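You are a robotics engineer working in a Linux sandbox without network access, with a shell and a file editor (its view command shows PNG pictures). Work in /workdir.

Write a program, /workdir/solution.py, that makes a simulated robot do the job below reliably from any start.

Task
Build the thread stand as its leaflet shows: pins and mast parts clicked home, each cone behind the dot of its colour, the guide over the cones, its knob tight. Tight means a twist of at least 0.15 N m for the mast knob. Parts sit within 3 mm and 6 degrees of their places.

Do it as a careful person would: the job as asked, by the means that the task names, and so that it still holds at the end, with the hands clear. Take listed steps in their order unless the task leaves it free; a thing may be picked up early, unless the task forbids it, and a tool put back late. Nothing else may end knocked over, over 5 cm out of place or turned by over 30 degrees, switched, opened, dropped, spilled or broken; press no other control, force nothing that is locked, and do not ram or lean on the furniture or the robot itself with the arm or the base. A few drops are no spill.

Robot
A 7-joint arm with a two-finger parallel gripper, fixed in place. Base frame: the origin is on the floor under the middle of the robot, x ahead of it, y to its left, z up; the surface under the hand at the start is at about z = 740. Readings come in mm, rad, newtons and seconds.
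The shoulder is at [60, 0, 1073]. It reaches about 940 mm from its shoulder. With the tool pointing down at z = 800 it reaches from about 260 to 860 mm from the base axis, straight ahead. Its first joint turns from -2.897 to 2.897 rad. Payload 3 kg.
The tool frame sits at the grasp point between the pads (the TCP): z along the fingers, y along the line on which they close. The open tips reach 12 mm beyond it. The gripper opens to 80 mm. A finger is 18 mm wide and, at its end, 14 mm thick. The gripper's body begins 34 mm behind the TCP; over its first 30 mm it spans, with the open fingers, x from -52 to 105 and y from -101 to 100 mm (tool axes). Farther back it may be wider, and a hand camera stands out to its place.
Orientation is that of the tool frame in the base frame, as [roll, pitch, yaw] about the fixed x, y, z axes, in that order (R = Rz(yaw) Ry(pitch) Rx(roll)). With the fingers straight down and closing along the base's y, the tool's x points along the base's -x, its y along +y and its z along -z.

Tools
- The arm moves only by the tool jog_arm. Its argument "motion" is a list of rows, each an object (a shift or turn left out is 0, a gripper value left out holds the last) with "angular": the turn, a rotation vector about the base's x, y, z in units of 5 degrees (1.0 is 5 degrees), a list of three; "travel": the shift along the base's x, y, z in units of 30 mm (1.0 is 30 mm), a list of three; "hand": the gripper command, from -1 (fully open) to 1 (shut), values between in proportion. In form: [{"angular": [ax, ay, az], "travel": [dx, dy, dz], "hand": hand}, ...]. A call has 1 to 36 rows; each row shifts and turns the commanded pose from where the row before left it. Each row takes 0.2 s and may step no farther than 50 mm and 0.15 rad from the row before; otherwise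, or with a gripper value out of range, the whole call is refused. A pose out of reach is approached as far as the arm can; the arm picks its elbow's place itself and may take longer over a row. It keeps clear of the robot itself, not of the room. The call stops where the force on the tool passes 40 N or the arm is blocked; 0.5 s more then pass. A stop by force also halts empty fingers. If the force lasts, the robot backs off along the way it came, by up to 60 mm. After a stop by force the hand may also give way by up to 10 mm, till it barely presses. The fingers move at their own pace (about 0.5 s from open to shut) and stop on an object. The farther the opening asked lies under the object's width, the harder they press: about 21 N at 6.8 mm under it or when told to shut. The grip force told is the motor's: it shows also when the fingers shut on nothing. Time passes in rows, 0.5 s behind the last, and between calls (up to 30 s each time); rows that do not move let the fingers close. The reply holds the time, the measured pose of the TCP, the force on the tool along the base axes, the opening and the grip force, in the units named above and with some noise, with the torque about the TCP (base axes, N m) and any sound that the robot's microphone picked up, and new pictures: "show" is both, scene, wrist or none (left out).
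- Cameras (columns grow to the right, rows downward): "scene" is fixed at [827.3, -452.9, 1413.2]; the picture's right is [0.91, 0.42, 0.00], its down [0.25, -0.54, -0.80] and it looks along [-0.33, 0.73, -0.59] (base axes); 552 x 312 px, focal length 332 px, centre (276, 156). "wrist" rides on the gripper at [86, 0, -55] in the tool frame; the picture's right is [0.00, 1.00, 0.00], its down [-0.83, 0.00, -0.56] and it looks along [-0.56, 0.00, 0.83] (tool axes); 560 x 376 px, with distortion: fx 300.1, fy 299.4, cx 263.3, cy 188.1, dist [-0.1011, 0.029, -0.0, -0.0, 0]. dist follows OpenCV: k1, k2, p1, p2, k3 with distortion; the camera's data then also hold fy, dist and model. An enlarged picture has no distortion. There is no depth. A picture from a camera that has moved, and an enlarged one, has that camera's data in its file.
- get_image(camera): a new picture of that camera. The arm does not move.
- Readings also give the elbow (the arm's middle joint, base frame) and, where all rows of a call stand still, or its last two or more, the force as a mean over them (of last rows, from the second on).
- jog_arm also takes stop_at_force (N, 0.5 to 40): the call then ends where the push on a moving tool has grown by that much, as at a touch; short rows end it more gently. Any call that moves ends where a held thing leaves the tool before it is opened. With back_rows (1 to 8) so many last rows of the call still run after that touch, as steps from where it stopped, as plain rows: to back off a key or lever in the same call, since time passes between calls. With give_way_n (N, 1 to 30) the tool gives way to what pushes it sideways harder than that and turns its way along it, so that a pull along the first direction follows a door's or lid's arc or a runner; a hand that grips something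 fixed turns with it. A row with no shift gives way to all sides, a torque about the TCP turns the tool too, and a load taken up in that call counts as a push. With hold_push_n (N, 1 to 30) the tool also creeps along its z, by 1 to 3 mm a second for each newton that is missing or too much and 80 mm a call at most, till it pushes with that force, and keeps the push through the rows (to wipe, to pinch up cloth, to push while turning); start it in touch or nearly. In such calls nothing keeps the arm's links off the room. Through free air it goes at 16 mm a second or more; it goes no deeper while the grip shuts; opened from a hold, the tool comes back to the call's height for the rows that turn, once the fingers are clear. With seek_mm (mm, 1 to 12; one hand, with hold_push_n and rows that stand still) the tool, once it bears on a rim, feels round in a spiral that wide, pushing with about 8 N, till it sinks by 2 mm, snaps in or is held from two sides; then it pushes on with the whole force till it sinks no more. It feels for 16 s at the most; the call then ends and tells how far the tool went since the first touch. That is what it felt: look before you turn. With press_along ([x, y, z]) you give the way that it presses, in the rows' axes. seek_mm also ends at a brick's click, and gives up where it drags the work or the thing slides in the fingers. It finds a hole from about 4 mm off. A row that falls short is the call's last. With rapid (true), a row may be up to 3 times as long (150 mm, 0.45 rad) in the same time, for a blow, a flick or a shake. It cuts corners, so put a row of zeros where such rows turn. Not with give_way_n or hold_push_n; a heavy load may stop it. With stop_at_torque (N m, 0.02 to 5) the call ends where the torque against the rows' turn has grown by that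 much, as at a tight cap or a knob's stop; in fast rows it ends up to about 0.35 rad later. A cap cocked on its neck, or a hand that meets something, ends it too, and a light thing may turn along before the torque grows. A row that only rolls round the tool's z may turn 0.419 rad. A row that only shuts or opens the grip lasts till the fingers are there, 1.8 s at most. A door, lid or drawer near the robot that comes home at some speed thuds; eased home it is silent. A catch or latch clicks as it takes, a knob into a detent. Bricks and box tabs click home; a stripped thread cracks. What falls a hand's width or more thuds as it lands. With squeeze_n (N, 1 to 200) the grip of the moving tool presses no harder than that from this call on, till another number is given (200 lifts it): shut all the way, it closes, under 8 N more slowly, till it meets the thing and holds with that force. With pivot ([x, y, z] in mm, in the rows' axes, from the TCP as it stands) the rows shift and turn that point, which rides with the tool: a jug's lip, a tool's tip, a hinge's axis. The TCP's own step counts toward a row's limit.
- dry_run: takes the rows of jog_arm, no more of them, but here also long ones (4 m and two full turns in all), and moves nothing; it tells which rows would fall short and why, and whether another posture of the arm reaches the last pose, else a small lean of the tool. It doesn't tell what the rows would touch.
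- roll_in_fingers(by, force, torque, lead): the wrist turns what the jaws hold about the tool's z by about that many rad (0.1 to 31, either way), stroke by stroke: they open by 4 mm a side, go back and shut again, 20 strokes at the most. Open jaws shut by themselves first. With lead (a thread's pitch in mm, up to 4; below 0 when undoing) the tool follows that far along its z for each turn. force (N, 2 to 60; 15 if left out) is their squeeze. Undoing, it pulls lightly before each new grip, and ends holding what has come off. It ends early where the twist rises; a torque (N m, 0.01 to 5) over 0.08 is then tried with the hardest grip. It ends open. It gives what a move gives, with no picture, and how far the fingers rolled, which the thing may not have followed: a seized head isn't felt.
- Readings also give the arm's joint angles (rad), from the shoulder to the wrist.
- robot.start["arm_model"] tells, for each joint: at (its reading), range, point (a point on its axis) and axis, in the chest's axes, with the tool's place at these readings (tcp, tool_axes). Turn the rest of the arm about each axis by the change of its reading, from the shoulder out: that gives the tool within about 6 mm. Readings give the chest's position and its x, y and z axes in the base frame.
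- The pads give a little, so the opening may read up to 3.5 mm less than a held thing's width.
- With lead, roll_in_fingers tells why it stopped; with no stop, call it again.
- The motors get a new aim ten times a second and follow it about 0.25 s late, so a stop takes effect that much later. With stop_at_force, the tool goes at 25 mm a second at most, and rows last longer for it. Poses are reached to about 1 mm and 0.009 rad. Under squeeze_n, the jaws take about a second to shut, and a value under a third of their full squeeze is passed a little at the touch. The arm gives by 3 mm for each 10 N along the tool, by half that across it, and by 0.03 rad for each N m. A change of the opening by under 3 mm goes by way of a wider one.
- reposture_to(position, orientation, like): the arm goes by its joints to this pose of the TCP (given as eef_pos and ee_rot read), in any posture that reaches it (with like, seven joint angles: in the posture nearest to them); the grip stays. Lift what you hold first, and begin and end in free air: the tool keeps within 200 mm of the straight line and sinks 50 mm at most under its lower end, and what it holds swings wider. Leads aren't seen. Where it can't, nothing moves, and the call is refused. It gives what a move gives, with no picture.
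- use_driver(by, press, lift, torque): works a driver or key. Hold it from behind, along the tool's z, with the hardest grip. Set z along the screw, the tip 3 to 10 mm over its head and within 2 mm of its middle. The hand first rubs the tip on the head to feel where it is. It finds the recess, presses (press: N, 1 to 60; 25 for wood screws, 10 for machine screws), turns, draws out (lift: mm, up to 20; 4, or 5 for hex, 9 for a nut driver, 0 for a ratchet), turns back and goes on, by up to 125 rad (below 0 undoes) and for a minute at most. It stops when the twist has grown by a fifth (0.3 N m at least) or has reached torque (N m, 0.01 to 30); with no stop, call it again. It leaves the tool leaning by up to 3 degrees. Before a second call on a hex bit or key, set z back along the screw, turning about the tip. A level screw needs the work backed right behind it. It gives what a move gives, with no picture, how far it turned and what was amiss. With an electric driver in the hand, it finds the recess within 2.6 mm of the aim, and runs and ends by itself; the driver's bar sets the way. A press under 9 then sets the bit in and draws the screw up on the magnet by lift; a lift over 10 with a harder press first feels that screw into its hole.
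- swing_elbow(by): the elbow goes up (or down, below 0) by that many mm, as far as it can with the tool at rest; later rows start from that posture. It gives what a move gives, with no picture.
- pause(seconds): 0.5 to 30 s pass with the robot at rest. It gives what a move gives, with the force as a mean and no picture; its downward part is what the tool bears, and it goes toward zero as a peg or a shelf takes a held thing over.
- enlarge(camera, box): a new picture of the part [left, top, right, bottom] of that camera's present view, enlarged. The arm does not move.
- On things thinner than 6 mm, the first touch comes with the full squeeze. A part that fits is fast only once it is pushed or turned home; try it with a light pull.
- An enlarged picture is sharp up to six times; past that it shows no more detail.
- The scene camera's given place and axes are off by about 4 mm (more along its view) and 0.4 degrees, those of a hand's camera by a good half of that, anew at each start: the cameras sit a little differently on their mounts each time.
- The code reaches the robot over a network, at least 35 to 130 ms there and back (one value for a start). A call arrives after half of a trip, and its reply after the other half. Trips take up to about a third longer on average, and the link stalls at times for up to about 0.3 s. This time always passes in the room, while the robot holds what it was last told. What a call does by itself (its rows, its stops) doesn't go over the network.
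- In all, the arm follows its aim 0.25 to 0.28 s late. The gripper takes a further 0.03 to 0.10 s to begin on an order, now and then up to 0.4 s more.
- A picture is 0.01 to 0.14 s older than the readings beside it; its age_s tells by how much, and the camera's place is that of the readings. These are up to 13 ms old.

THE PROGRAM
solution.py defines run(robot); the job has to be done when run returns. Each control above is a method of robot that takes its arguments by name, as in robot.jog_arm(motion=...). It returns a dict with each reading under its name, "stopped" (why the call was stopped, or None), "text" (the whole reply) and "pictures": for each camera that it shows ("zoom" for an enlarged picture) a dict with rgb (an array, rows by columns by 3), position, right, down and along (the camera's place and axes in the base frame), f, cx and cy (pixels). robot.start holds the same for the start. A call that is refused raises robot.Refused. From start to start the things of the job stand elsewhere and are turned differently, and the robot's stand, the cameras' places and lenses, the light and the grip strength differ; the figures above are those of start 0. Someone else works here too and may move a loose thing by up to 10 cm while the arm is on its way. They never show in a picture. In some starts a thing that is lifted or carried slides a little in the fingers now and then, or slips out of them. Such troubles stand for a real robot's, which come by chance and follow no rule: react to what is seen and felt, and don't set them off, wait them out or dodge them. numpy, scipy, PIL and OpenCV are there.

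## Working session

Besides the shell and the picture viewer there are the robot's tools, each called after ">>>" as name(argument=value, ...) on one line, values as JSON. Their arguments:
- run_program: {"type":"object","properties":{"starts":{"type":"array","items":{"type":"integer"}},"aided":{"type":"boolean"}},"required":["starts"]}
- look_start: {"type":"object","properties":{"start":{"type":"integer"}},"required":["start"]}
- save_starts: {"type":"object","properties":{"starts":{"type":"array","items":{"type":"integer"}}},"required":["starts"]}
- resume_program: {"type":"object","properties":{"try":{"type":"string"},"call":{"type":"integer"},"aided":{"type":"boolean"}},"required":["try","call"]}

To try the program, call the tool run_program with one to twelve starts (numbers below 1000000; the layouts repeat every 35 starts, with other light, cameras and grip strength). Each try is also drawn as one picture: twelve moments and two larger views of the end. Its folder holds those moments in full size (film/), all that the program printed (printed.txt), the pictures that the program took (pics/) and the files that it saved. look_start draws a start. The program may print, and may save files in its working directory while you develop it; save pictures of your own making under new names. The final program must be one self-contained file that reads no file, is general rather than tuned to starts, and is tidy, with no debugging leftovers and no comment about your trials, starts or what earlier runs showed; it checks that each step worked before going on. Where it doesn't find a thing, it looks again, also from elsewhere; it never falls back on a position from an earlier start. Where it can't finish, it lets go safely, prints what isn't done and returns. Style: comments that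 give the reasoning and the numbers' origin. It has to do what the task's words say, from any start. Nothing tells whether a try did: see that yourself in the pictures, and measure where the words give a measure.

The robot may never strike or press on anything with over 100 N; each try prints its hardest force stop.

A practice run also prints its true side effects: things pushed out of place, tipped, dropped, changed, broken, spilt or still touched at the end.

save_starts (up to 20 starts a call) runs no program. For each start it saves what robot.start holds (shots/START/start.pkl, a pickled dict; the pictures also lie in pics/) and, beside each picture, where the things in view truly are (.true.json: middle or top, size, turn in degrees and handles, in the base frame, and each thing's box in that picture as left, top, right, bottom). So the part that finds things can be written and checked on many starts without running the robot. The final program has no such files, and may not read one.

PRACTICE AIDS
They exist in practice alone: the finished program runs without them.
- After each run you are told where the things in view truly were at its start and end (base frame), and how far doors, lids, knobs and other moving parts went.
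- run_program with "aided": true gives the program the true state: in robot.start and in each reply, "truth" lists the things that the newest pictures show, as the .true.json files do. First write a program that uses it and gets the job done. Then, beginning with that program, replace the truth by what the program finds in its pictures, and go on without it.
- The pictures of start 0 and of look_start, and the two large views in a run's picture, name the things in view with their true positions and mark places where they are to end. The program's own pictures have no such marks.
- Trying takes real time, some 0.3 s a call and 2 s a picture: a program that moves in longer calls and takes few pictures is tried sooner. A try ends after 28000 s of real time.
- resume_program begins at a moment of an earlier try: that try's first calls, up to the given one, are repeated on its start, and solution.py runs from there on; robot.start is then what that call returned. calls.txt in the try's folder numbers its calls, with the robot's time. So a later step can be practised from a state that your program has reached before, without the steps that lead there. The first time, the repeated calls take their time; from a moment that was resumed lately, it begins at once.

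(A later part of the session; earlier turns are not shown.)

```bash
cd /workdir; wc -l src/* dev/*.py; cat src/a_geom.py src/b_parts.py
```

```text
   169 src/a_geom.py
    71 src/b_parts.py
   255 src/c_view.py
   184 src/d_arm.py
   113 src/e_plate.py
    85 src/f_world.py
   191 src/g_find.py
   145 src/h_plan.py
   226 src/j_bench.py
   528 src/k_job.py
     5 dev/build.py
    30 dev/cam0.py
    41 dev/collect.py
    58 dev/dims.py
    56 dev/dv.py
    75 dev/explib.py
   127 dev/hooks.py
    13 dev/mont.py
     6 dev/sub.py
  2378 total
import copy
import functools
import itertools

import cv2
import numpy as np
from scipy.optimize import least_squares
from scipy.spatial.transform import Rotation

# Lengths are in mm, forces in N. A pose is a 4 x 4 matrix; a part's own frame
# has its origin in the middle of its foot and z up its axis.

X, Y, Z = np.eye(3)


def unit(v):
    return v / np.linalg.norm(v, axis=-1, keepdims=True)


def turn(axis, degrees):
    return Rotation.from_rotvec(unit(axis) * np.radians(degrees)).as_matrix()


def pose(place=(0, 0, 0), axes=np.eye(3)):
    T = np.eye(4)
    T[:3, :3], T[:3, 3] = axes, place
    return T


def carry(T, points):
    return np.asarray(points, float) @ T[:3, :3].T + T[:3, 3]


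def shifted(T, by):
    return pose(T[:3, 3] + by, T[:3, :3])


def swing(a, b):
    """The smallest rotation that takes direction a to direction b."""
    normal = np.cross(a, b)
    size = np.linalg.norm(normal)
    if size < 1e-9:
        return np.eye(3) if a @ b > 0 else turn(np.cross(a, X + 0.3 * Y + 0.1 * Z), 180)
    return Rotation.from_rotvec(normal / size * np.arctan2(size, a @ b)).as_matrix()


def angle(a, b):
    return np.degrees(np.arccos(np.clip(unit(a) @ unit(b), -1, 1)))


def bearing(v):
    return np.degrees(np.arctan2(v[1], v[0]))


def wrap(degrees, period=360):
    return (degrees + period / 2) % period - period / 2


def lattice(*ranges):
    return np.stack(np.meshgrid(*ranges, indexing="ij"), -1).reshape(-1, len(ranges))


def beyond(gaps):
    """Signed distance from a solid, given how far points lie outside it in square directions."""
    return np.sqrt(sum(np.maximum(gap, 0) ** 2 for gap in gaps)) + np.minimum(functools.reduce(np.maximum, gaps), 0)


def box_distance(points, low, high):
    """Signed distance from a box, below 0 inside."""
    return beyond([np.maximum(a - points[..., k], points[..., k] - b) for k, (a, b) in enumerate(zip(low, high))])


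def box_skin(low, high, step):
    """Points spread over a box's faces."""
    points = lattice(*[np.linspace(a, b, int((b - a) / step) + 2) for a, b in zip(low, high)])
    return points[box_distance(points, low, high) > -1e-6]


class Shape:
    """A part as a solid of revolution and boxes, with the edges a camera sees on it.

    profile: (z, radius) pairs up the axis; boxes: (low, high) corners, their edges used if `edged`;
    rings: (x, y, z, radius) of round edges; squares: (x, y, z, side) of square ones.
    """

    paint = None

    def __init__(self, profile=(), boxes=(), rings=(), squares=(), step=2.0, edged=True):
        self.profile = np.array(profile, float).reshape(-1, 2)
        self.boxes = np.array(boxes, float).reshape(-1, 2, 3)
        self.step = step
        lines = [np.zeros((0, 6))]
        for x, y, z, radius in rings:
            a = np.linspace(0, 2 * np.pi, max(16, int(6.3 * radius / step)), endpoint=False)
            c, s = np.cos(a), np.sin(a)
            lines.append(np.c_[x + radius * c, y + radius * s, z + 0 * a, -s, c, 0 * a])
        for x, y, z, side in squares:
            for k in range(4):
                R = turn(Z, 90 * k)
                lines.append(self._line([x, y, z] + R @ [side / 2, -side / 2, 0], R @ Y * side))
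        for low, high in self.boxes if edged else ():
            for k, way in enumerate(np.diag(high - low)):
                for corner in lattice(*[(low[i],) if i == k else (low[i], high[i]) for i in range(3)]):
                    lines.append(self._line(corner, way))
        self.creases = np.vstack(lines)
        corners = [b for b in self.boxes.reshape(-1, 3)]
        corners += [[s * r, s * r, z] for z, r in self.profile for s in (-1, 1)]
        self.low, self.high = np.min(corners, 0), np.max(corners, 0)
        self.middle = (self.low + self.high) / 2
        self.size = np.linalg.norm(self.high - self.low)
        self.height = self.high[2]

    def _line(self, start, way):
        count = max(2, int(np.linalg.norm(way) / self.step))
        along = (np.arange(count)[:, None] + 0.5) / count
        return np.c_[start + along * way, np.tile(unit(way), (count, 1))]

    def distance(self, points):
        """About the signed distance of points, given in the part's frame, from its skin."""
        best = np.full(points.shape[:-1], np.inf)
        if len(self.profile):
            z, radius = self.profile.T
            best = beyond([np.hypot(points[..., 0], points[..., 1]) - np.interp(points[..., 2], z, radius),
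                           np.maximum(z[0] - points[..., 2], points[..., 2] - z[-1])])
        for low, high in self.boxes:
            best = np.minimum(best, box_distance(points, low, high))
        return best

    def edges(self, eye):
        """Points and directions of the creases and outlines that show from the eye."""
        lines = [self.creases]
        for (z0, r0), (z1, r1) in zip(self.profile, self.profile[1:]):
            # A ray grazes a cone where the skin's normal is square to it.
            slope = (r1 - r0) / (z1 - z0)
            cosine = (r0 + slope * (eye[2] - z0)) / max(np.hypot(eye[0], eye[1]), 1e-6)
            if abs(cosine) < 1 and z1 - z0 > 2:
                for side in (-1, 1):
                    out = turn(Z, bearing(eye) + side * np.degrees(np.arccos(cosine))) @ X
                    lines.append(self._line(out * r0 + Z * z0, out * (r1 - r0) + Z * (z1 - z0)))
        lines = np.vstack(lines)
        depths = np.geomspace(1, self.size, 28)[:, None, None]
        seen = (self.distance(lines[:, :3] + depths * unit(eye - lines[:, :3])) > -0.25).all(0)
        return lines[seen, :3], lines[seen, 3:]

    def skin(self, step=6.0):
        """Points spread over the part's surface."""
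        points = [self.creases[::max(1, int(step / self.step)), :3]]
        if len(self.profile):
            for z in np.linspace(0, self.height, int(self.height / step) + 2):
                radius = np.interp(z, *self.profile.T)
                a = np.linspace(0, 2 * np.pi, max(4, int(6.3 * radius / step)), endpoint=False)
                points.append(np.c_[radius * np.cos(a), radius * np.sin(a), z + 0 * a])
        return np.vstack(points)


def post(side, z0, z1):
    return (-side / 2, -side / 2, z0), (side / 2, side / 2, z1)


def finger_boxes(opening):
    """Both fingers in the tool frame: an 18 mm wide tip 14 mm thick, then a thicker root."""
    boxes = []
    for side in (-1, 1):
        for half, inner, outer, z0, z1 in ((9, 0, 14, -9, 12), (10, 4, 21, -21, -9), (11, 6, 28, -36, -21)):
            ys = sorted([side * (opening / 2 + inner), side * (opening / 2 + outer)])
            boxes.append(((-half, ys[0], z0), (half, ys[1], z1)))
    return boxes


# The kit, as measured with the hand camera. Heights count from the bench, which the task puts at 740.
BENCH = 740.0
BOARD_TOP = BENCH + 9
PLATE_TOP = BOARD_TOP + 23.2
PIN_PLACES = (-99, -33, 33, 99)  # along the plate; its frame lies in its top, in the middle of the pin row
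DOT_ROW, MAST_ROW = -38, 54      # in front of and behind the pin row

BOARD = Shape(boxes=[((-400, -150, -9), (400, 150, 0))], step=10)
LEAFLET = Shape(boxes=[((-212, 0, 0), (212, 3, 299))], step=8)
LEAFLET_LEAN = 30
# Dots and holes place the plate better than its rim, which blurs into its side.
PLATE = Shape(boxes=[((-140, -50, -23.2), (140, 74, 0))], edged=False, squares=[(0, MAST_ROW, 0, 10.9)], step=1.5,
              rings=[(x, y, z, r) for x in PIN_PLACES for y, z, r in ((0, 0, 4.85), (DOT_ROW, 0.6, 7.25))])


class Rack(Shape):
    """A wooden block with slots along it that parts stand in."""

    paint = "wood"

    def __init__(self, length, slots):
        super().__init__(boxes=[((-length / 2, -16, 0), (length / 2, 16, 20.5))], step=3)
        self.slots = slots
        self.core = lattice(np.linspace(4 - length / 2, length / 2 - 4, 12), (-11, 11), [20])


PIN_RACK, MAST_RACK = Rack(190, (-75, -25, 25, 75)), Rack(150, (-35, 35))


class Part(Shape):
    """A kind of part.

    paint: its colour class (steel has none: it mirrors the bench); sides: in how many turns it fits,
    0 for any; grip: where the fingers take it, as deep as the palm and the ground allow; width: their
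    opening there; lies: its tilts when toppled.
    """

    def __init__(self, name, count, paint, sides, grip, width, lies, **geometry):
        super().__init__(**geometry)
        self.name, self.count, self.paint, self.sides = name, count, paint, sides
        self.grip, self.width, self.lies = np.array(grip, float), width, lies
        inside = lattice(*[np.linspace(a, b, int((b - a) / 2) + 2) for a, b in zip(self.low, self.high)])
        inside = inside[self.distance(inside) < -3]
        self.core = inside[np.linspace(0, len(inside) - 1, 40).astype(int)]
        self.hull = np.vstack([self.creases[::len(self.creases) // 50 + 1, :3], (0, 0, 0)])


PIN = Part("pin", 4, None, 0, (0, 0, 103), 8.7, [90],
           profile=[(0, 3.8), (0.8, 4.5), (117.5, 4.5), (123, 2.3)], rings=[(0, 0, 0.8, 4.5), (0, 0, 123, 2.3)])
HOLDER = Part("cone holder", 4, "dark", 0, (0, 0, 22), 29.8, [112, 180],
              profile=[(0, 24.9), (3.7, 24.9), (3.71, 16.4), (34, 12.7)],
              rings=[(0, 0, 0, 24.9), (0, 0, 3.7, 24.9), (0, 0, 3.71, 16.4), (0, 0, 34, 12.7), (0, 0, 34, 4.9)])
CONE = Part("cone", 4, "thread", 0, (0, 0, 48), 37.3, [96, 180], step=2.5,
            profile=[(0, 23), (6, 22.4), (65, 16.2), (69, 11), (75, 11)],
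            rings=[(0, 0, 0, 23), (0, 0, 6, 22.4), (0, 0, 69, 11), (0, 0, 75, 11), (0, 0, 75, 8.3)])
CAP = Part("cap", 4, "white", 0, (0, 0, 13.5), 30.0, [90],
           profile=[(0, 15.8), (12, 15.8)], rings=[(0, 0, z, r) for z in (0, 12) for r in (15.8, 5.2)])
MAST = Part("black mast", 1, "dark", 4, (0, 0, 108), 16.8, [90], step=3,
            boxes=[post(10, 0, 18), post(16.7, 18, 134)], squares=[(0, 0, 134, 10.9)])
EXTENSION = Part("mast extension", 1, None, 4, (0, 0, 87), 9.4, [90], profile=[(106, 2.5), (113, 2.5), (114, 1.8)],
                 boxes=[post(10, 0, 94), post(8, 94, 105)], rings=[(0, 0, 114, 1.8)])
# The guide's frame lies under its square hole; the bar is MAST_ROW in front of it, over the pins.
GUIDE = Part("guide", 1, "white", 1, (0, -9, 13.5), 21.4, [], step=3,
             boxes=[((-112, -62, 0), (112, -46, 14)), ((-11, -46, 0), (11, 11, 14))],
             rings=[(x, -MAST_ROW, z, 2.5) for x in PIN_PLACES for z in (0, 14)],
             squares=[(0, 0, z, 8.6) for z in (0, 14)])
KNOB = Part("knob", 1, "dark", 0, (0, 0, 17.5), 23.0, [90, 180], step=1.5,
            profile=[(0, 6), (1.7, 6), (1.71, 11.7), (15.7, 11.7)], rings=[(0, 0, 1.71, 11.7), (0, 0, 15.7, 11.6)])
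PARTS = GUIDE, CONE, MAST, HOLDER, CAP, KNOB, PIN, EXTENSION   # those easiest to tell come first
```

```bash
cd /workdir; cat src/k_job.py
```

```text
class Job:
    """Takes the parts one by one and seats them."""

    def __init__(self, robot):
        self.arm = Arm(robot)
        self.bench = Bench(self.arm)
        self.troubles = Trouble, robot.Refused
        self.steps = []
        self.avoid = []       # grasps that have failed in the present step
        self.slack = False    # whether the knob has been undone a little

    # Choosing and taking a part

    def plan(self, thing, seat, least=0.0, things=None, awkward=False):
        bench = self.bench
        others = [other for other in (things or bench.things()) + bench.bounds()
                  if other is not thing and other not in bench.floors[:2]]
        return plan_grasp(thing, seat, bench.floors, others, wrist_roll(self.arm.T), self.avoid, least, awkward)

    def stopovers(self, thing, seat, least=0.0, things=None):
        """Seats on the free board from where a part is nearer to its own seat: righted, or better placed."""
        bench, part = self.bench, thing.shape
        things = [other for other in things or bench.things() if other is not thing]
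        taken = bench.things(but=thing)[2:] + [step.thing for step in self.steps]
        # The slim parts would stand only just, so they are laid down if the grasp allows it.
        for tilt in [90, 0] if part in (PIN, MAST, EXTENSION) else [0] + part.lies[:1]:
            for yaw in range(0, 360, 45) if tilt or part is GUIDE else [0]:
                axes = turn(Z, yaw) @ turn(X, tilt)
                for place in bench.free_places(part, axes, taken):
                    stop = Seat(bench.board, place, 0, fall=6, axes=axes)
                    if angle(thing.T[:3, 2], Z) > tilt + 45 or self.plan(Thing(part, stop.T), seat, least, things):
                        yield stop

    def moves(self, things, seat):
        """What might be done with these parts, best first, as (thing, where to, grasp or None if there is none)."""
        # Last of all, the margins give by 3 mm.
        for least in 0, -3:
            # A toppled part goes first: it may lie in the others' way.
            for toppled in True, False:
                group = [thing for thing in things if (thing.T[2, 2] < 0.7) == toppled]
                for thing in group:
                    yield thing, seat, self.plan(thing, seat, least)
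                for thing in group:
                    for stop in self.stopovers(thing, seat) if self.plan(thing, None, least) else ():
                        yield thing, stop, self.plan(thing, stop, least)
            for thing in things:
                if thing.shape in (HOLDER, CONE, CAP, KNOB):
                    yield thing, None, self.plan(thing, None, least, awkward=True)

    def choose(self, step):
        """A loose part for this step, where it can be taken to (None: just out of its corner), and how."""
        bench = self.bench
        for _ in range(2):
            things = [thing for thing in bench.loose if thing.shape is step.part and bench.dot_of(thing) == step.dot]
            things.sort(key=lambda thing: np.linalg.norm(thing.middle - SHOULDER))
            for thing, seat, grasp in self.moves(things, step.seat):
                if grasp:
                    return thing, seat, grasp
            for thing in things:
                bench.inspect(thing)
            bench.hunt(step.part)
        raise Trouble("none is found that can be taken")

    def aim(self, thing, seat, grasp):
        """Look at the part from two sides, the second being where the grasp begins; give the final grasp."""
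        arm, bench = self.arm, self.bench
        bench.go_see(carry(thing.T, thing.shape.core), 270, 64, [thing.middle - arm.camera(backed(grasp.T)).eye])
        views = [bench.look_at(thing)]
        for _ in range(4):
            bench.confirm(thing, views)
            grasp = self.plan(thing, seat, awkward=not seat) or self.plan(thing, seat, -3, awkward=not seat)
            if not grasp:
                raise Trouble("it can't be taken where it is")
            start = backed(grasp.T)
            if len(views) > 1 and np.linalg.norm(start[:3, 3] - arm.place) < 12 and angle(start[:3, 0], arm.T[:3, 0]) < 20:
                break
            bench.travel(start, grasp.opening)
            views = [views[0], bench.look_at(thing)]
        return grasp

    def fetch(self, thing, seat, grasp):
        """Take the part and lift it clear."""
        arm, bench, part = self.arm, self.bench, thing.shape
        try:
            grasp = self.aim(thing, seat, grasp)
            T = grasp.T
            bench.travel(backed(T, 32), grasp.opening, step=12)
            arm.settle(backed(T, 32), 1.0)
            if arm.follow([T], step=8, stop_at_force=8):
                if np.linalg.norm(arm.place - T[:3, 3]) > 3:
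                    arm.move(backed(T), step=15)
                    raise Trouble("the fingers met something")
                T = shifted(T, 2 * Z)   # the tips have touched the ground
            arm.settle(T)
            grip = carry(thing.T, [part.grip])
            if grip[0, 2] - ground(grip, bench.floors)[0] < 7:
                arm.press(2, rows=5)    # a thin thing that lies flat is only caught with the tips on the ground
            load = Thing(part, np.linalg.inv(arm.T) @ shifted(thing.T, grasp.aside))
            load.hue = thing.hue
            if grasp.aside.any():
                arm.jog([{"hand": 1 - opening / 40} for opening in np.arange(grasp.opening, part.width, -4)])
            arm.grip(0)
            if abs(arm.opening - part.width) > 4:
                arm.grip(grasp.opening)
                arm.move(backed(T), step=15)
                raise Trouble("the fingers missed it")
        except self.troubles:
            self.avoid.append(grasp.T)
            raise
        bench.loose.remove(thing)
        bench.load = load
        # Out of a rack, which is 21 deep, the way is along the part.
        arm.move(shifted(arm.T, 40 * (thing.T[:3, 2] if thing.T[2, 2] > 0.99 else Z)), step=10)
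        if seat:
            self.check_hold()

    def check_hold(self, *views):
        """See how the part sits in the fingers by now."""
        arm, load = self.arm, self.bench.load
        view = arm.look(around(load.shape, arm.T @ load.T, 12))
        T = held(load, arm.T, [view, *views])
        if arm.empty or T is None:
            raise Trouble("it has left the fingers" if arm.empty else "it sits askew in the fingers")
        load.T = T

    # Seating it

    def release_plan(self, seat):
        bench = self.bench
        plan = plan_release(bench.load, seat, bench.things() + bench.bounds(), wrist_roll(self.arm.T))
        return plan and plan[1]

    def above(self, seat):
        """How far the load's foot is above its final height."""
        return (self.arm.T @ self.bench.load.T)[2, 3] - seat.T[2, 3]

    def sight(self, seat, gap):
        """Look at the load and the mouth of its seat, and true both poses; tell whether the seat showed."""
        arm, load, on = self.arm, self.bench.load, seat.on
        mouth = carry(seat.T, lattice((-16, 16), (-16, 16), seat.depth + np.array([-22, gap + 10])))
        view = arm.look(mouth, self.bench.things(but=on))
        self.check_hold(view)
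        view.screen.append(Thing(load.shape, arm.T @ load.T))
        T, quality = refine(on.shape, on.T, [view], (0.5, 0.5, 0.05, 0.01, 0.01, 0.01), reach=(1.5, 1, 0.7, 0.5))
        if quality > 0.45 and np.linalg.norm(T[:3, 3] - on.T[:3, 3]) < 2:
            on.T = T
        return quality > 0.3 or on.shape is EXTENSION   # the guide and the knob hide the stud

    def line_up(self, seat):
        """Bring the load just over its seat; give the tool pose for letting go."""
        arm, bench, load = self.arm, self.bench, self.bench.load
        end = self.release_plan(seat)
        if end is None:
            raise Trouble("it can't be seated the way it is held")
        end = np.linalg.inv(seat.T) @ end @ load.T

        def tool(gap=None):
            place = end if gap is None else pose(Z * (seat.depth + gap), end[:3, :3])
            return seat.T @ place @ np.linalg.inv(load.T)

        for again in (False, True):
            # High enough for a part that has slid down in the fingers on the way.
            bench.travel(tool(30))
            arm.settle(tool(30), 1.5, load.T[:3, 3])
            if self.sight(seat, 30) or again:
                break
            bench.find_stand()
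        arm.settle(tool(max(12, self.above(seat) - seat.depth)), 1.5, load.T[:3, 3])
        if arm.follow([tool(6)], step=8, stop_at_force=6):
            # It touches early, so it hangs lower than the pictures said.
            load.T = np.linalg.inv(arm.T) @ shifted(arm.T @ load.T, Z * (seat.depth - self.above(seat)))
            raise Trouble("it met its seat too early")
        if seat.push:
            self.sight(seat, 6)
        arm.settle(tool(4), 0.4 if seat.push else 0.7, load.T[:3, 3])
        return tool()

    def slide_on(self, seat):
        """Lower a part over its pin, as far as the hand has room."""
        arm = self.arm
        end = shifted(self.line_up(seat), 1.5 * Z)
        if arm.follow([end], step=8, stop_at_force=10) and arm.place[2] > end[2, 3] + 8:
            raise Trouble("it doesn't go over its pin")

    def is_fast(self):
        """Whether the load resists a light pull."""
        return bool(self.arm.follow([shifted(self.arm.T, 7 * Z)], step=4, stop_at_force=3)) and not self.arm.empty

    def push_in(self, seat, misses):
        """Touch lightly and push home what has gone in. After a miss, feel for the hole first, wider each time."""
        arm = self.arm
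        self.line_up(seat)
        arm.snapped = False
        arm.press(4)
        if misses and not arm.snapped:
            arm.press(8, rows=36, seek_mm=min(4 * misses, 8))
        elif self.above(seat) > seat.depth - 2.5:
            raise Trouble("it stands on the rim")
        arm.press(seat.push)
        if self.bench.load.shape is GUIDE:
            if abs(self.above(seat)) > 4:
                raise Trouble("it doesn't go over the square")
            return
        if not arm.snapped and self.above(seat) < seat.depth - 4:
            arm.press(seat.push + 6)
        if not arm.snapped and not (self.above(seat) < 2 and self.is_fast()):
            raise Trouble("it didn't click")

    def screw_on(self, seat):
        """Set the knob on its stud and run it down."""
        arm = self.arm
        self.line_up(seat)
        arm.press(4)
        if abs(self.above(seat) - seat.depth) > 4:
            raise Trouble("it missed its stud")
        # The stud takes 7 turns. Stiff within 3 of them, or never, the knob is cocked or beside it.
        if arm.tighten() < 19:
            arm.roll(by=-31)
            arm.grip(0)
            if not self.is_fast():
                raise Trouble("it doesn't run down and get tight")
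            if not arm.tighten():
                self.let_go(seat.T[2, 3] + KNOB.height)
                raise Trouble("it is stuck on its stud")

    def let_go(self, clear):
        """Open just enough and rise until the fingertips are over that height."""
        arm, part = self.arm, self.bench.load.shape
        self.bench.load = None
        arm.grip(part.width + 10)
        arm.follow([shifted(arm.T, Z * max(10, clear + 30 - arm.place[2]))], step=15)

    def put_down(self, stops):
        """Set the load down, by touch, on the first of these stopovers that the hand can serve."""
        arm, bench, load = self.arm, self.bench, self.bench.load
        end = next((end for end in map(self.release_plan, stops) if end is not None), None)
        if end is None:
            raise Trouble("there is no place to put it down")
        bench.travel(shifted(end, 35 * Z))
        arm.follow([shifted(end, -25 * Z)], step=8, stop_at_force=3)
        if arm.empty:
            raise Trouble("it has left the fingers")
        thing = Thing(load.shape, end @ load.T, 2.0)
        thing.hue = load.hue
        self.let_go(carry(thing.T, load.shape.hull)[:, 2].max())
        bench.loose.append(thing)

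    def seated(self, thing):
        """Whether the pictures show the part in its place; a second look is from elsewhere."""
        bench, lines = self.bench, []
        for _ in range(3):
            view = bench.look_at(thing)
            T, quality = locate(thing, [view], span=4)
            if quality > CONVINCING and np.linalg.norm(T[:3, 3] - thing.T[:3, 3]) < 5:
                return True
            lines.append(thing.middle - view.eye)
            if len(lines) < 3:
                bench.go_see(carry(thing.T, thing.shape.core), 270, 48, lines)
        return False

    def seat_load(self, step, misses):
        """Put the load on its seat, let go and see that it has stayed there."""
        bench, part, seat, thing = self.bench, step.part, step.seat, step.thing
        if part is KNOB:
            self.screw_on(seat)
        elif seat.push:
            self.push_in(seat, misses)
        else:
            self.slide_on(seat)
        thing.T = seat.T
        self.let_go(seat.T[2, 3] + max(part.height, seat.depth))
        bench.built.append(thing)
        # What was pushed or turned home has been felt there; what is only slid on may have fallen beside its pin.
        if seat.push or self.seated(thing):
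            return
        bench.built.remove(thing)
        count, bench.last_seen = len(bench.loose), thing.middle
        bench.hunt(part)
        if len(bench.loose) > count:
            raise Trouble("it has fallen off")
        print(f"{part.name}: it is neither seen in its place nor anywhere else")
        bench.built.append(thing)

    def skew(self, guide):
        """By how many degrees the guide is turned against the row of pins."""
        bench = self.bench
        bench.find_stand()
        bench.go_see(carry(guide.T, GUIDE.core), 300, 72)
        view = bench.look_at(guide, 25)
        turns = [guide.T @ pose(axes=turn(Z, by)) for by in np.arange(-15, 15.1, 0.5)]
        fits = [refine(GUIDE, T, [view], (2, 2, 0.5, 1, 1, 2))
                for _, T in search(GUIDE, turns, lattice(range(-3, 4), range(-3, 4), [0.0]), [view], blur=0.8)]
        T, quality = max(fits, key=lambda fit: fit[1], default=(None, 0))
        if quality < CONVINCING:
            raise Trouble("it doesn't show on the mast")
        return wrap(bearing(T[:3, 0]) - bearing(bench.plate.T[:3, 0]))

    def square_guide(self, guide, knob):
        """The knob may drag the guide round in its play. If so, slacken it, turn the guide back and tighten again."""
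        arm, bench = self.arm, self.bench

        def reach_for(T, part):
            bench.travel(backed(T, 40), part.width + 14)
            arm.settle(backed(T, 40))
            arm.move(T, step=8, stop_at_force=6)
            arm.settle(T)

        def turn_knob(action):
            reach_for(pose(carry(knob.T, KNOB.grip), tool_axes(bearing(knob.middle - SHOULDER) + 45)), KNOB)
            done = action()
            arm.move(shifted(arm.T, 40 * Z), step=15)
            return done

        # A knob that was slackened in a try that went wrong is tightened before anything else.
        if self.slack:
            self.slack = not turn_knob(arm.tighten)
            return False
        skew = self.skew(guide)
        if abs(skew) < 4:   # of the 6 allowed
            return True
        self.slack = True
        turn_knob(lambda: arm.roll(by=-2))
        # The fingers take the guide's arm between the knob and the bar.
        hold = min((pose((0, -30, 13.5), tool_axes(spin)) for spin in (90, 270)),
                   key=lambda hold: abs(wrist_roll(guide.T @ hold) - 45))
        reach_for(guide.T @ pose(axes=turn(Z, skew)) @ hold, GUIDE)
        arm.grip(0)
        arm.follow([guide.T @ pose(axes=turn(Z, 1.5)) @ hold], step=4, stop_at_torque=0.3)
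        arm.grip(GUIDE.width + 10)
        arm.move(shifted(arm.T, 45 * Z), step=15)
        return False

    # The whole job

    def recover(self, part):
        """After trouble: rise, and if the part has gone, find it."""
        arm, bench = self.arm, self.bench
        arm.at_rest = False
        arm.rest()
        if bench.load and arm.empty:
            part, bench.load, bench.last_seen = bench.load.shape, None, arm.place
        if not bench.load:
            arm.grip(max(arm.opening, part.width + 10))
        if arm.place[2] < BENCH + 300:
            arm.follow([shifted(arm.T, 35 * Z)], step=10)
        if not bench.load:
            bench.hunt(part)

    def persist(self, part, attempt, times):
        """Repeat an attempt, recovering from each trouble, until it tells that it is done."""
        shaken = False
        for _ in range(times):
            try:
                if shaken:
                    shaken = False
                    self.recover(part)
                if attempt():
                    return True
            except self.troubles as trouble:
                print(f"{part.name}: {trouble}")
                shaken = True
        return False

    def set_aside(self, seat, *context):
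        """Put the load down where it is better placed for its seat."""
        load = self.bench.load
        self.put_down(self.stopovers(Thing(load.shape, self.arm.T @ load.T), seat, *context))

    def fit(self, step):
        """Get a part onto its seat, by way of a stopover if it can't be taken straight there."""
        bench, misses, cornered = self.bench, 0, False

        def attempt():
            nonlocal misses, cornered
            if step.thing in bench.built:
                return True
            if not bench.load:
                thing, seat, grasp = self.choose(step)
                misses, cornered = 0, seat is None
                self.fetch(thing, seat, grasp)
                if seat and seat is not step.seat:
                    self.put_down([seat])
                    return False
            if cornered or misses >= 3 or self.release_plan(step.seat) is None:
                misses = 0
                self.set_aside(step.seat)
                return False
            if misses == 2:
                bench.find_stand()
            misses += 1
            self.seat_load(step, misses - 1)
            return True

        self.avoid = []
        if not self.persist(step.part, attempt, 14):
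            raise Trouble(f"the {step.part.name} could not be seated")

    def outlook(self, part):
        """The seat of the last part of a kind, and what will stand about when its turn comes."""
        bench = self.bench
        last = max(k for k, step in enumerate(self.steps) if step.part is part)
        later = [step.part for step in self.steps[last + 1:]]
        return self.steps[last].seat, (bench.floors + bench.fixed + [step.thing for step in self.steps[:last]]
                                       + [thing for thing in bench.loose if thing.shape in later])

    def clear_the_way(self, part):
        """Move those parts of a kind to a free place that the growing stand would fence in by their turn."""
        bench = self.bench

        def attempt():
            seat, by_then = self.outlook(part)
            if bench.load:
                self.set_aside(seat, 4, by_then)
                return False
            for thing in bench.loose:
                if thing.shape is part and not self.plan(thing, seat, 4, by_then) and self.plan(thing, None):
                    for stop in self.stopovers(thing, seat, 4, by_then):
                        grasp = self.plan(thing, stop)
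                        if grasp:
                            self.fetch(thing, stop, grasp)
                            self.put_down([stop])
                            return False
            return True

        self.avoid = []
        if not self.persist(part, attempt, part.count + 4) and bench.load:
            raise Trouble(f"the {part.name} could not be put down")

    def drags(self, thing, seat, by_then):
        """Shifts over free and level ground that bring a part nearer, to where the fingers can take it."""
        part, others = thing.shape, self.bench.things(but=thing)
        inward = bearing(SHOULDER - thing.middle)
        for length, by in lattice(range(20, 161, 20), (0, -20, 20, -40, 40, -60, 60, -80, 80)):
            drag = turn(Z, inward + by) @ X * length
            swept = carry(thing.T, part.hull) + np.linspace(0, 1, 12)[1:, None, None] * drag + 4 * Z
            if (not np.ptp(ground(swept, self.bench.floors)) and min(other.distance(swept).min() for other in others) > 3
                    and self.plan(Thing(part, shifted(thing.T, drag)), seat, 4, by_then)):
                yield drag

    def rake_in(self, part):
        """Draw those parts of a kind in that the fingers can't reach well, with a pin put into their bore.

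        This comes before the pins are set; the pin stays in the hand for its own step.
        """
        arm, bench = self.arm, self.bench

        def rake(thing, seat, by_then):
            bore = Seat(thing, 5 * Z, part.height - 5)
            if next(self.drags(thing, seat, by_then), None) is None:
                return False
            if not bench.load:
                options = ((pin, bore, self.plan(pin, bore)) for pin in bench.loose if pin.shape is PIN)
                option = next((option for option in options if option[2]), None)
                if not option:
                    return False
                self.fetch(*option)
            bench.inspect(thing)
            drags = self.drags(thing, seat, by_then)
            end = self.line_up(bore)
            skin, others = hand_skin(arm.opening), bench.things(but=thing)
            drag = next((drag for drag in drags if all(room(T, skin, others) >= 0 and reachable(T)
                                                       for T in between(end, shifted(end, drag), 10))), None)
            if drag is None:
                raise Trouble("the hand has no room to draw it in")
            if arm.follow([end], step=6, stop_at_force=3) and self.above(bore) > bore.depth - 4:
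                raise Trouble("the pin doesn't go into its bore")
            arm.follow([shifted(arm.T, drag)], step=6, stop_at_force=4)
            thing.T = shifted(thing.T, (arm.place - end[:3, 3]) * (1, 1, 0))
            arm.move(shifted(arm.T, Z * (part.height + 15)), step=8)
            bench.inspect(thing)
            return True

        def attempt():
            seat, by_then = self.outlook(part)
            return not any(rake(thing, seat, by_then) for thing in list(bench.loose)
                           if thing.shape is part and thing.T[2, 2] > 0.99 and not self.plan(thing, seat, 0, by_then)
                           and not self.plan(thing, None, 4, by_then, awkward=True))

        self.persist(part, attempt, 6)

    def leaflet(self):
        """The leaflet's steps in its order. The depths were measured by touch and in pictures."""
        plate = self.bench.plate
        pins = [Step(PIN, Seat(plate, (x, 0, -17.3), 17.3, push=14)) for x in PIN_PLACES]
        mast = Step(MAST, Seat(plate, (0, MAST_ROW, -18), 18, push=16))
        extension = Step(EXTENSION, Seat(mast.thing, 114 * Z, 20, push=16))
        return [*pins,
                *[Step(HOLDER, Seat(pin.thing, 17.3 * Z, 105.7, fall=90)) for pin in pins],
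                *[Step(CONE, Seat(pin.thing, 21.5 * Z, 101.5, fall=36), dot) for dot, pin in enumerate(pins)],
                *[Step(CAP, Seat(pin.thing, 96.5 * Z, 26.5, fall=3)) for pin in pins],
                mast, extension,
                Step(GUIDE, Seat(extension.thing, 94.3 * Z, 19.7, push=6)),
                Step(KNOB, Seat(extension.thing, 108.3 * Z, 5.7, push=4))]

    def build(self):
        self.bench.survey()
        self.steps = self.leaflet()
        for part in HOLDER, CONE, CAP, GUIDE, KNOB:
            self.clear_the_way(part)
        for part in HOLDER, CAP:
            self.rake_in(part)
        for step in self.steps:
            self.fit(step)
        if not self.persist(GUIDE, lambda: self.square_guide(*[step.thing for step in self.steps[-2:]]), 8):
            raise Trouble("the knob is not tight" if self.slack else "the guide is not seen square over the cones")

    def withdraw(self):
        """Put down whatever is still held, and lift the hand clear."""
        arm, bench = self.arm, self.bench
        if bench.load:
            part, upright = bench.load.shape, np.eye(3)
            stops = [Seat(bench.board, place, 0, fall=6) for place in bench.free_places(part, upright, bench.things()[2:])]
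            if not self.persist(part, lambda: not bench.load or self.put_down(stops), 3):
                # Where it is, then: down until it touches something.
                arm.follow([shifted(arm.T, -250 * Z)], step=8, stop_at_force=3)
                arm.grip(part.width + 10)
        arm.follow([shifted(arm.T, 60 * Z)], step=15)


def run(robot):
    job = Job(robot)
    try:
        job.build()
        print("The thread stand is built.")
    except job.troubles as trouble:
        left = [step.part.name for step in job.steps if step.thing not in job.bench.built]
        print(f"Not done: {trouble}." + (f" Still to be fitted: {', '.join(left)}." if left else ""))
    job.withdraw()
```

```bash
cd /workdir; cat src/h_plan.py
```

```text
class Seat:
    """Where a part belongs.

    on: the thing that takes it; offset: its final place in that thing's frame; depth: how far above that
    it first meets the thing; push: the force that seats it; fall: how far it may slide by itself, down a pin.
    """

    def __init__(self, on, offset, depth, push=0.0, fall=0.0, axes=np.eye(3)):
        self.on, self.offset, self.depth, self.push, self.fall = on, pose(offset, axes), depth, push, fall

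    @property
    def T(self):
        return self.on.T @ self.offset


class Step:
    """One part of the stand: its seat, the part as it will sit there, and for a cone the dot it goes behind."""

    def __init__(self, part, seat, dot=None):
        self.part, self.seat, self.dot = part, seat, dot
        self.thing = Thing(part, seat.T, 0.5)


def spins(part):
    return range(0, 360, 360 // part.sides if part.sides else 15)


class Grasp:
    """A tool pose that takes a part. aside: how far the closing fingers first drag the part, as a vector."""

    def __init__(self, T, cost, way, aside):
        self.T, self.cost, self.way, self.aside = T, cost, way, aside
        self.opening = None


def on_pad(T, line):
    """For how many mm a line of points on a part, 1 mm apart, lies against the pads."""
    points = (line - T[:3, 3]) @ T[:3, :3]
    return ((np.abs(points[:, 0]) < 9) & (np.abs(points[:, 2] - 1.5) < 10.5)).sum()


def grasps(thing, floors, awkward):
    """The ways to take a part; upright and deep is cheap.

    Awkward ones are for a round part that is fenced in or at the end of the reach: the hand may then be
    canted, stand beside the part, take it by its top and stretch out almost fully.
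    """
    part = thing.shape
    line = carry(thing.T, lattice([part.grip[0]], [part.grip[1]], np.arange(0.5, part.height)))
    cants, rises, offsets = (range(-20, 21, 5), (0, 5, 10), (0, -10, 10, -20, 20)) if awkward else ([0], [0], [0])
    pitches = range(-35, 36, 5) if awkward else range(-70, 71, 5)
    for spin, pitch, cant in itertools.product((90, 270) if part is GUIDE else spins(part), pitches, cants):
        R = thing.T[:3, :3] @ turn(Z, spin) @ turn(X, cant) @ tool_axes(0, pitch)
        tilt, sideways = angle(R[:, 2], -Z), abs(90 - angle(R[:, 1], Z))
        if tilt > 62 or sideways > 25:
            continue
        flank = thing.T[:3, :3] @ turn(Z, spin) @ Y * part.width / 2
        for rise, offset in itertools.product(rises, offsets):
            # The hand pitches about the lower half of its pads, and rises till its tips clear the ground.
            aside = offset * unit(flank * (1, 1, 0))
            T = pose(carry(thing.T, part.grip + (rise - 6) * Z) - 6 * R[:, 2] + aside, R)
            if not reachable(T, 5 if awkward else 15):
                continue
            spread = part.width / 2 + np.linspace(0, 21 + abs(offset), 4)
            tips = carry(T, lattice((-11, 0, 11), np.r_[spread, -spread], [12]))[:, None] + lattice((-2, 2), (-2, 2), [0])
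            T = shifted(T, Z * max(0.0, (ground(tips, floors) + 2.0 - tips[..., 2]).max()))
            contact = min(on_pad(T, line + by) for by in (aside + flank, aside - flank, -np.sign(offset) * flank))
            if contact >= 5:
                # A part that points away from the camera hides its own foot and its seat.
                cost = (0.6 * abs(pitch) + 1.5 * max(0, -20 - pitch) + 0.5 * tilt + sideways
                        + 4 * max(0, 10 - contact) + 0.4 * abs(offset) + 8 * (not reachable(T, 9)))
                yield Grasp(T, cost, (spin if part is GUIDE else 0, pitch), aside)


def plan_release(load, seat, things, roll):
    """The best (cost, tool pose) at which to let go of the load at its seat, or None."""
    part = load.shape
    if part is KNOB and seat.push and angle(load.T[:3, 2], -Z) > 8:
        return None    # it is turned about the tool's axis
    skin = hand_skin(part.width + 10)
    options = []
    for spin in spins(part):
        T = seat.T @ pose(axes=turn(Z, spin)) @ np.linalg.inv(load.T)
        if reachable(T) and reachable(shifted(T, Z * (seat.depth + 40))):
            # Room to roll either way is worth more than a short way; the knob needs it for its strokes.
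            options.append((0.02 * abs(wrist_roll(T) - roll) + 0.2 * max(0, abs(wrist_roll(T) - 45) - 110), T))
    best = None
    for cost, T in sorted(options, key=lambda option: option[0]):
        lowest = None
        for fall in np.arange(seat.fall, -1, -3.0):
            if not best or cost + 0.3 * fall < best[0]:
                spare = room(shifted(T, Z * fall), skin, things)
                if spare < 0:
                    break
                lowest = cost + 0.3 * fall + (0 if seat.fall > 5 else max(0, 4 - spare)), shifted(T, Z * fall)
        if lowest and (not best or lowest[0] < best[0]) and all(
                room(shifted(T, Z * up), skin, things) >= 0 for up in np.arange(seat.fall + 15, seat.depth + 40, 15)):
            best = lowest
    return best


APPROACH = 55.0   # the hand's last look is from this far back along its fingers


def backed(T, by=APPROACH):
    return shifted(T, -by * T[:3, 2])


def plan_grasp(thing, seat, floors, others, roll, avoid=(), least=0.0, awkward=False):
    """The best grasp from which a part can be put on a seat (if one is given), or None.

    avoid: tool poses that have failed; least: the room that the hand must have to spare.
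    """
    part = thing.shape
    options = list(grasps(thing, floors, awkward))
    for grasp in options:
        failed = any(np.abs(grasp.T - bad)[:3, :3].max() < 0.3 for bad in avoid)
        grasp.cost += 0.03 * abs(wrist_roll(grasp.T) - roll) + 30 * failed
    releases, best, best_cost = {}, None, np.inf
    for grasp in sorted(options, key=lambda grasp: grasp.cost):
        T = grasp.T
        way = [T] + [backed(T, by) for by in (15, 35, APPROACH)] + [shifted(T, Z * up) for up in (20, 40)]
        if grasp.cost >= best_cost:
            break
        if not all(reachable(U, 5) for U in way):
            continue
        dragged = carry(thing.T, part.hull) + grasp.aside + 2 * Z
        if grasp.aside.any() and any(other.distance(dragged).min() < 0 for other in floors + others):
            continue
        for gap, penalty in ((14, 0), (8, 8)):
            opening = min(80, round(part.width + gap + 2 * np.linalg.norm(grasp.aside)))
            skin = hand_skin(opening)
            if room(T, skin, others) < least or room(T, skin, [Thing(part, thing.T)] + floors) < 0:
                continue
            spare = min(room(U, skin, others) for U in way)
            cost = grasp.cost + penalty + 2.5 * max(0, 8 - spare)
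            if spare < least or cost >= best_cost:
                continue
            if seat:
                if grasp.way not in releases:
                    releases[grasp.way] = plan_release(Thing(part, np.linalg.inv(T) @ thing.T), seat, floors + others, roll)
                cost += releases[grasp.way][0] if releases[grasp.way] else np.inf
            if cost < best_cost:
                best, best_cost, grasp.opening = grasp, cost, opening
    return best
```

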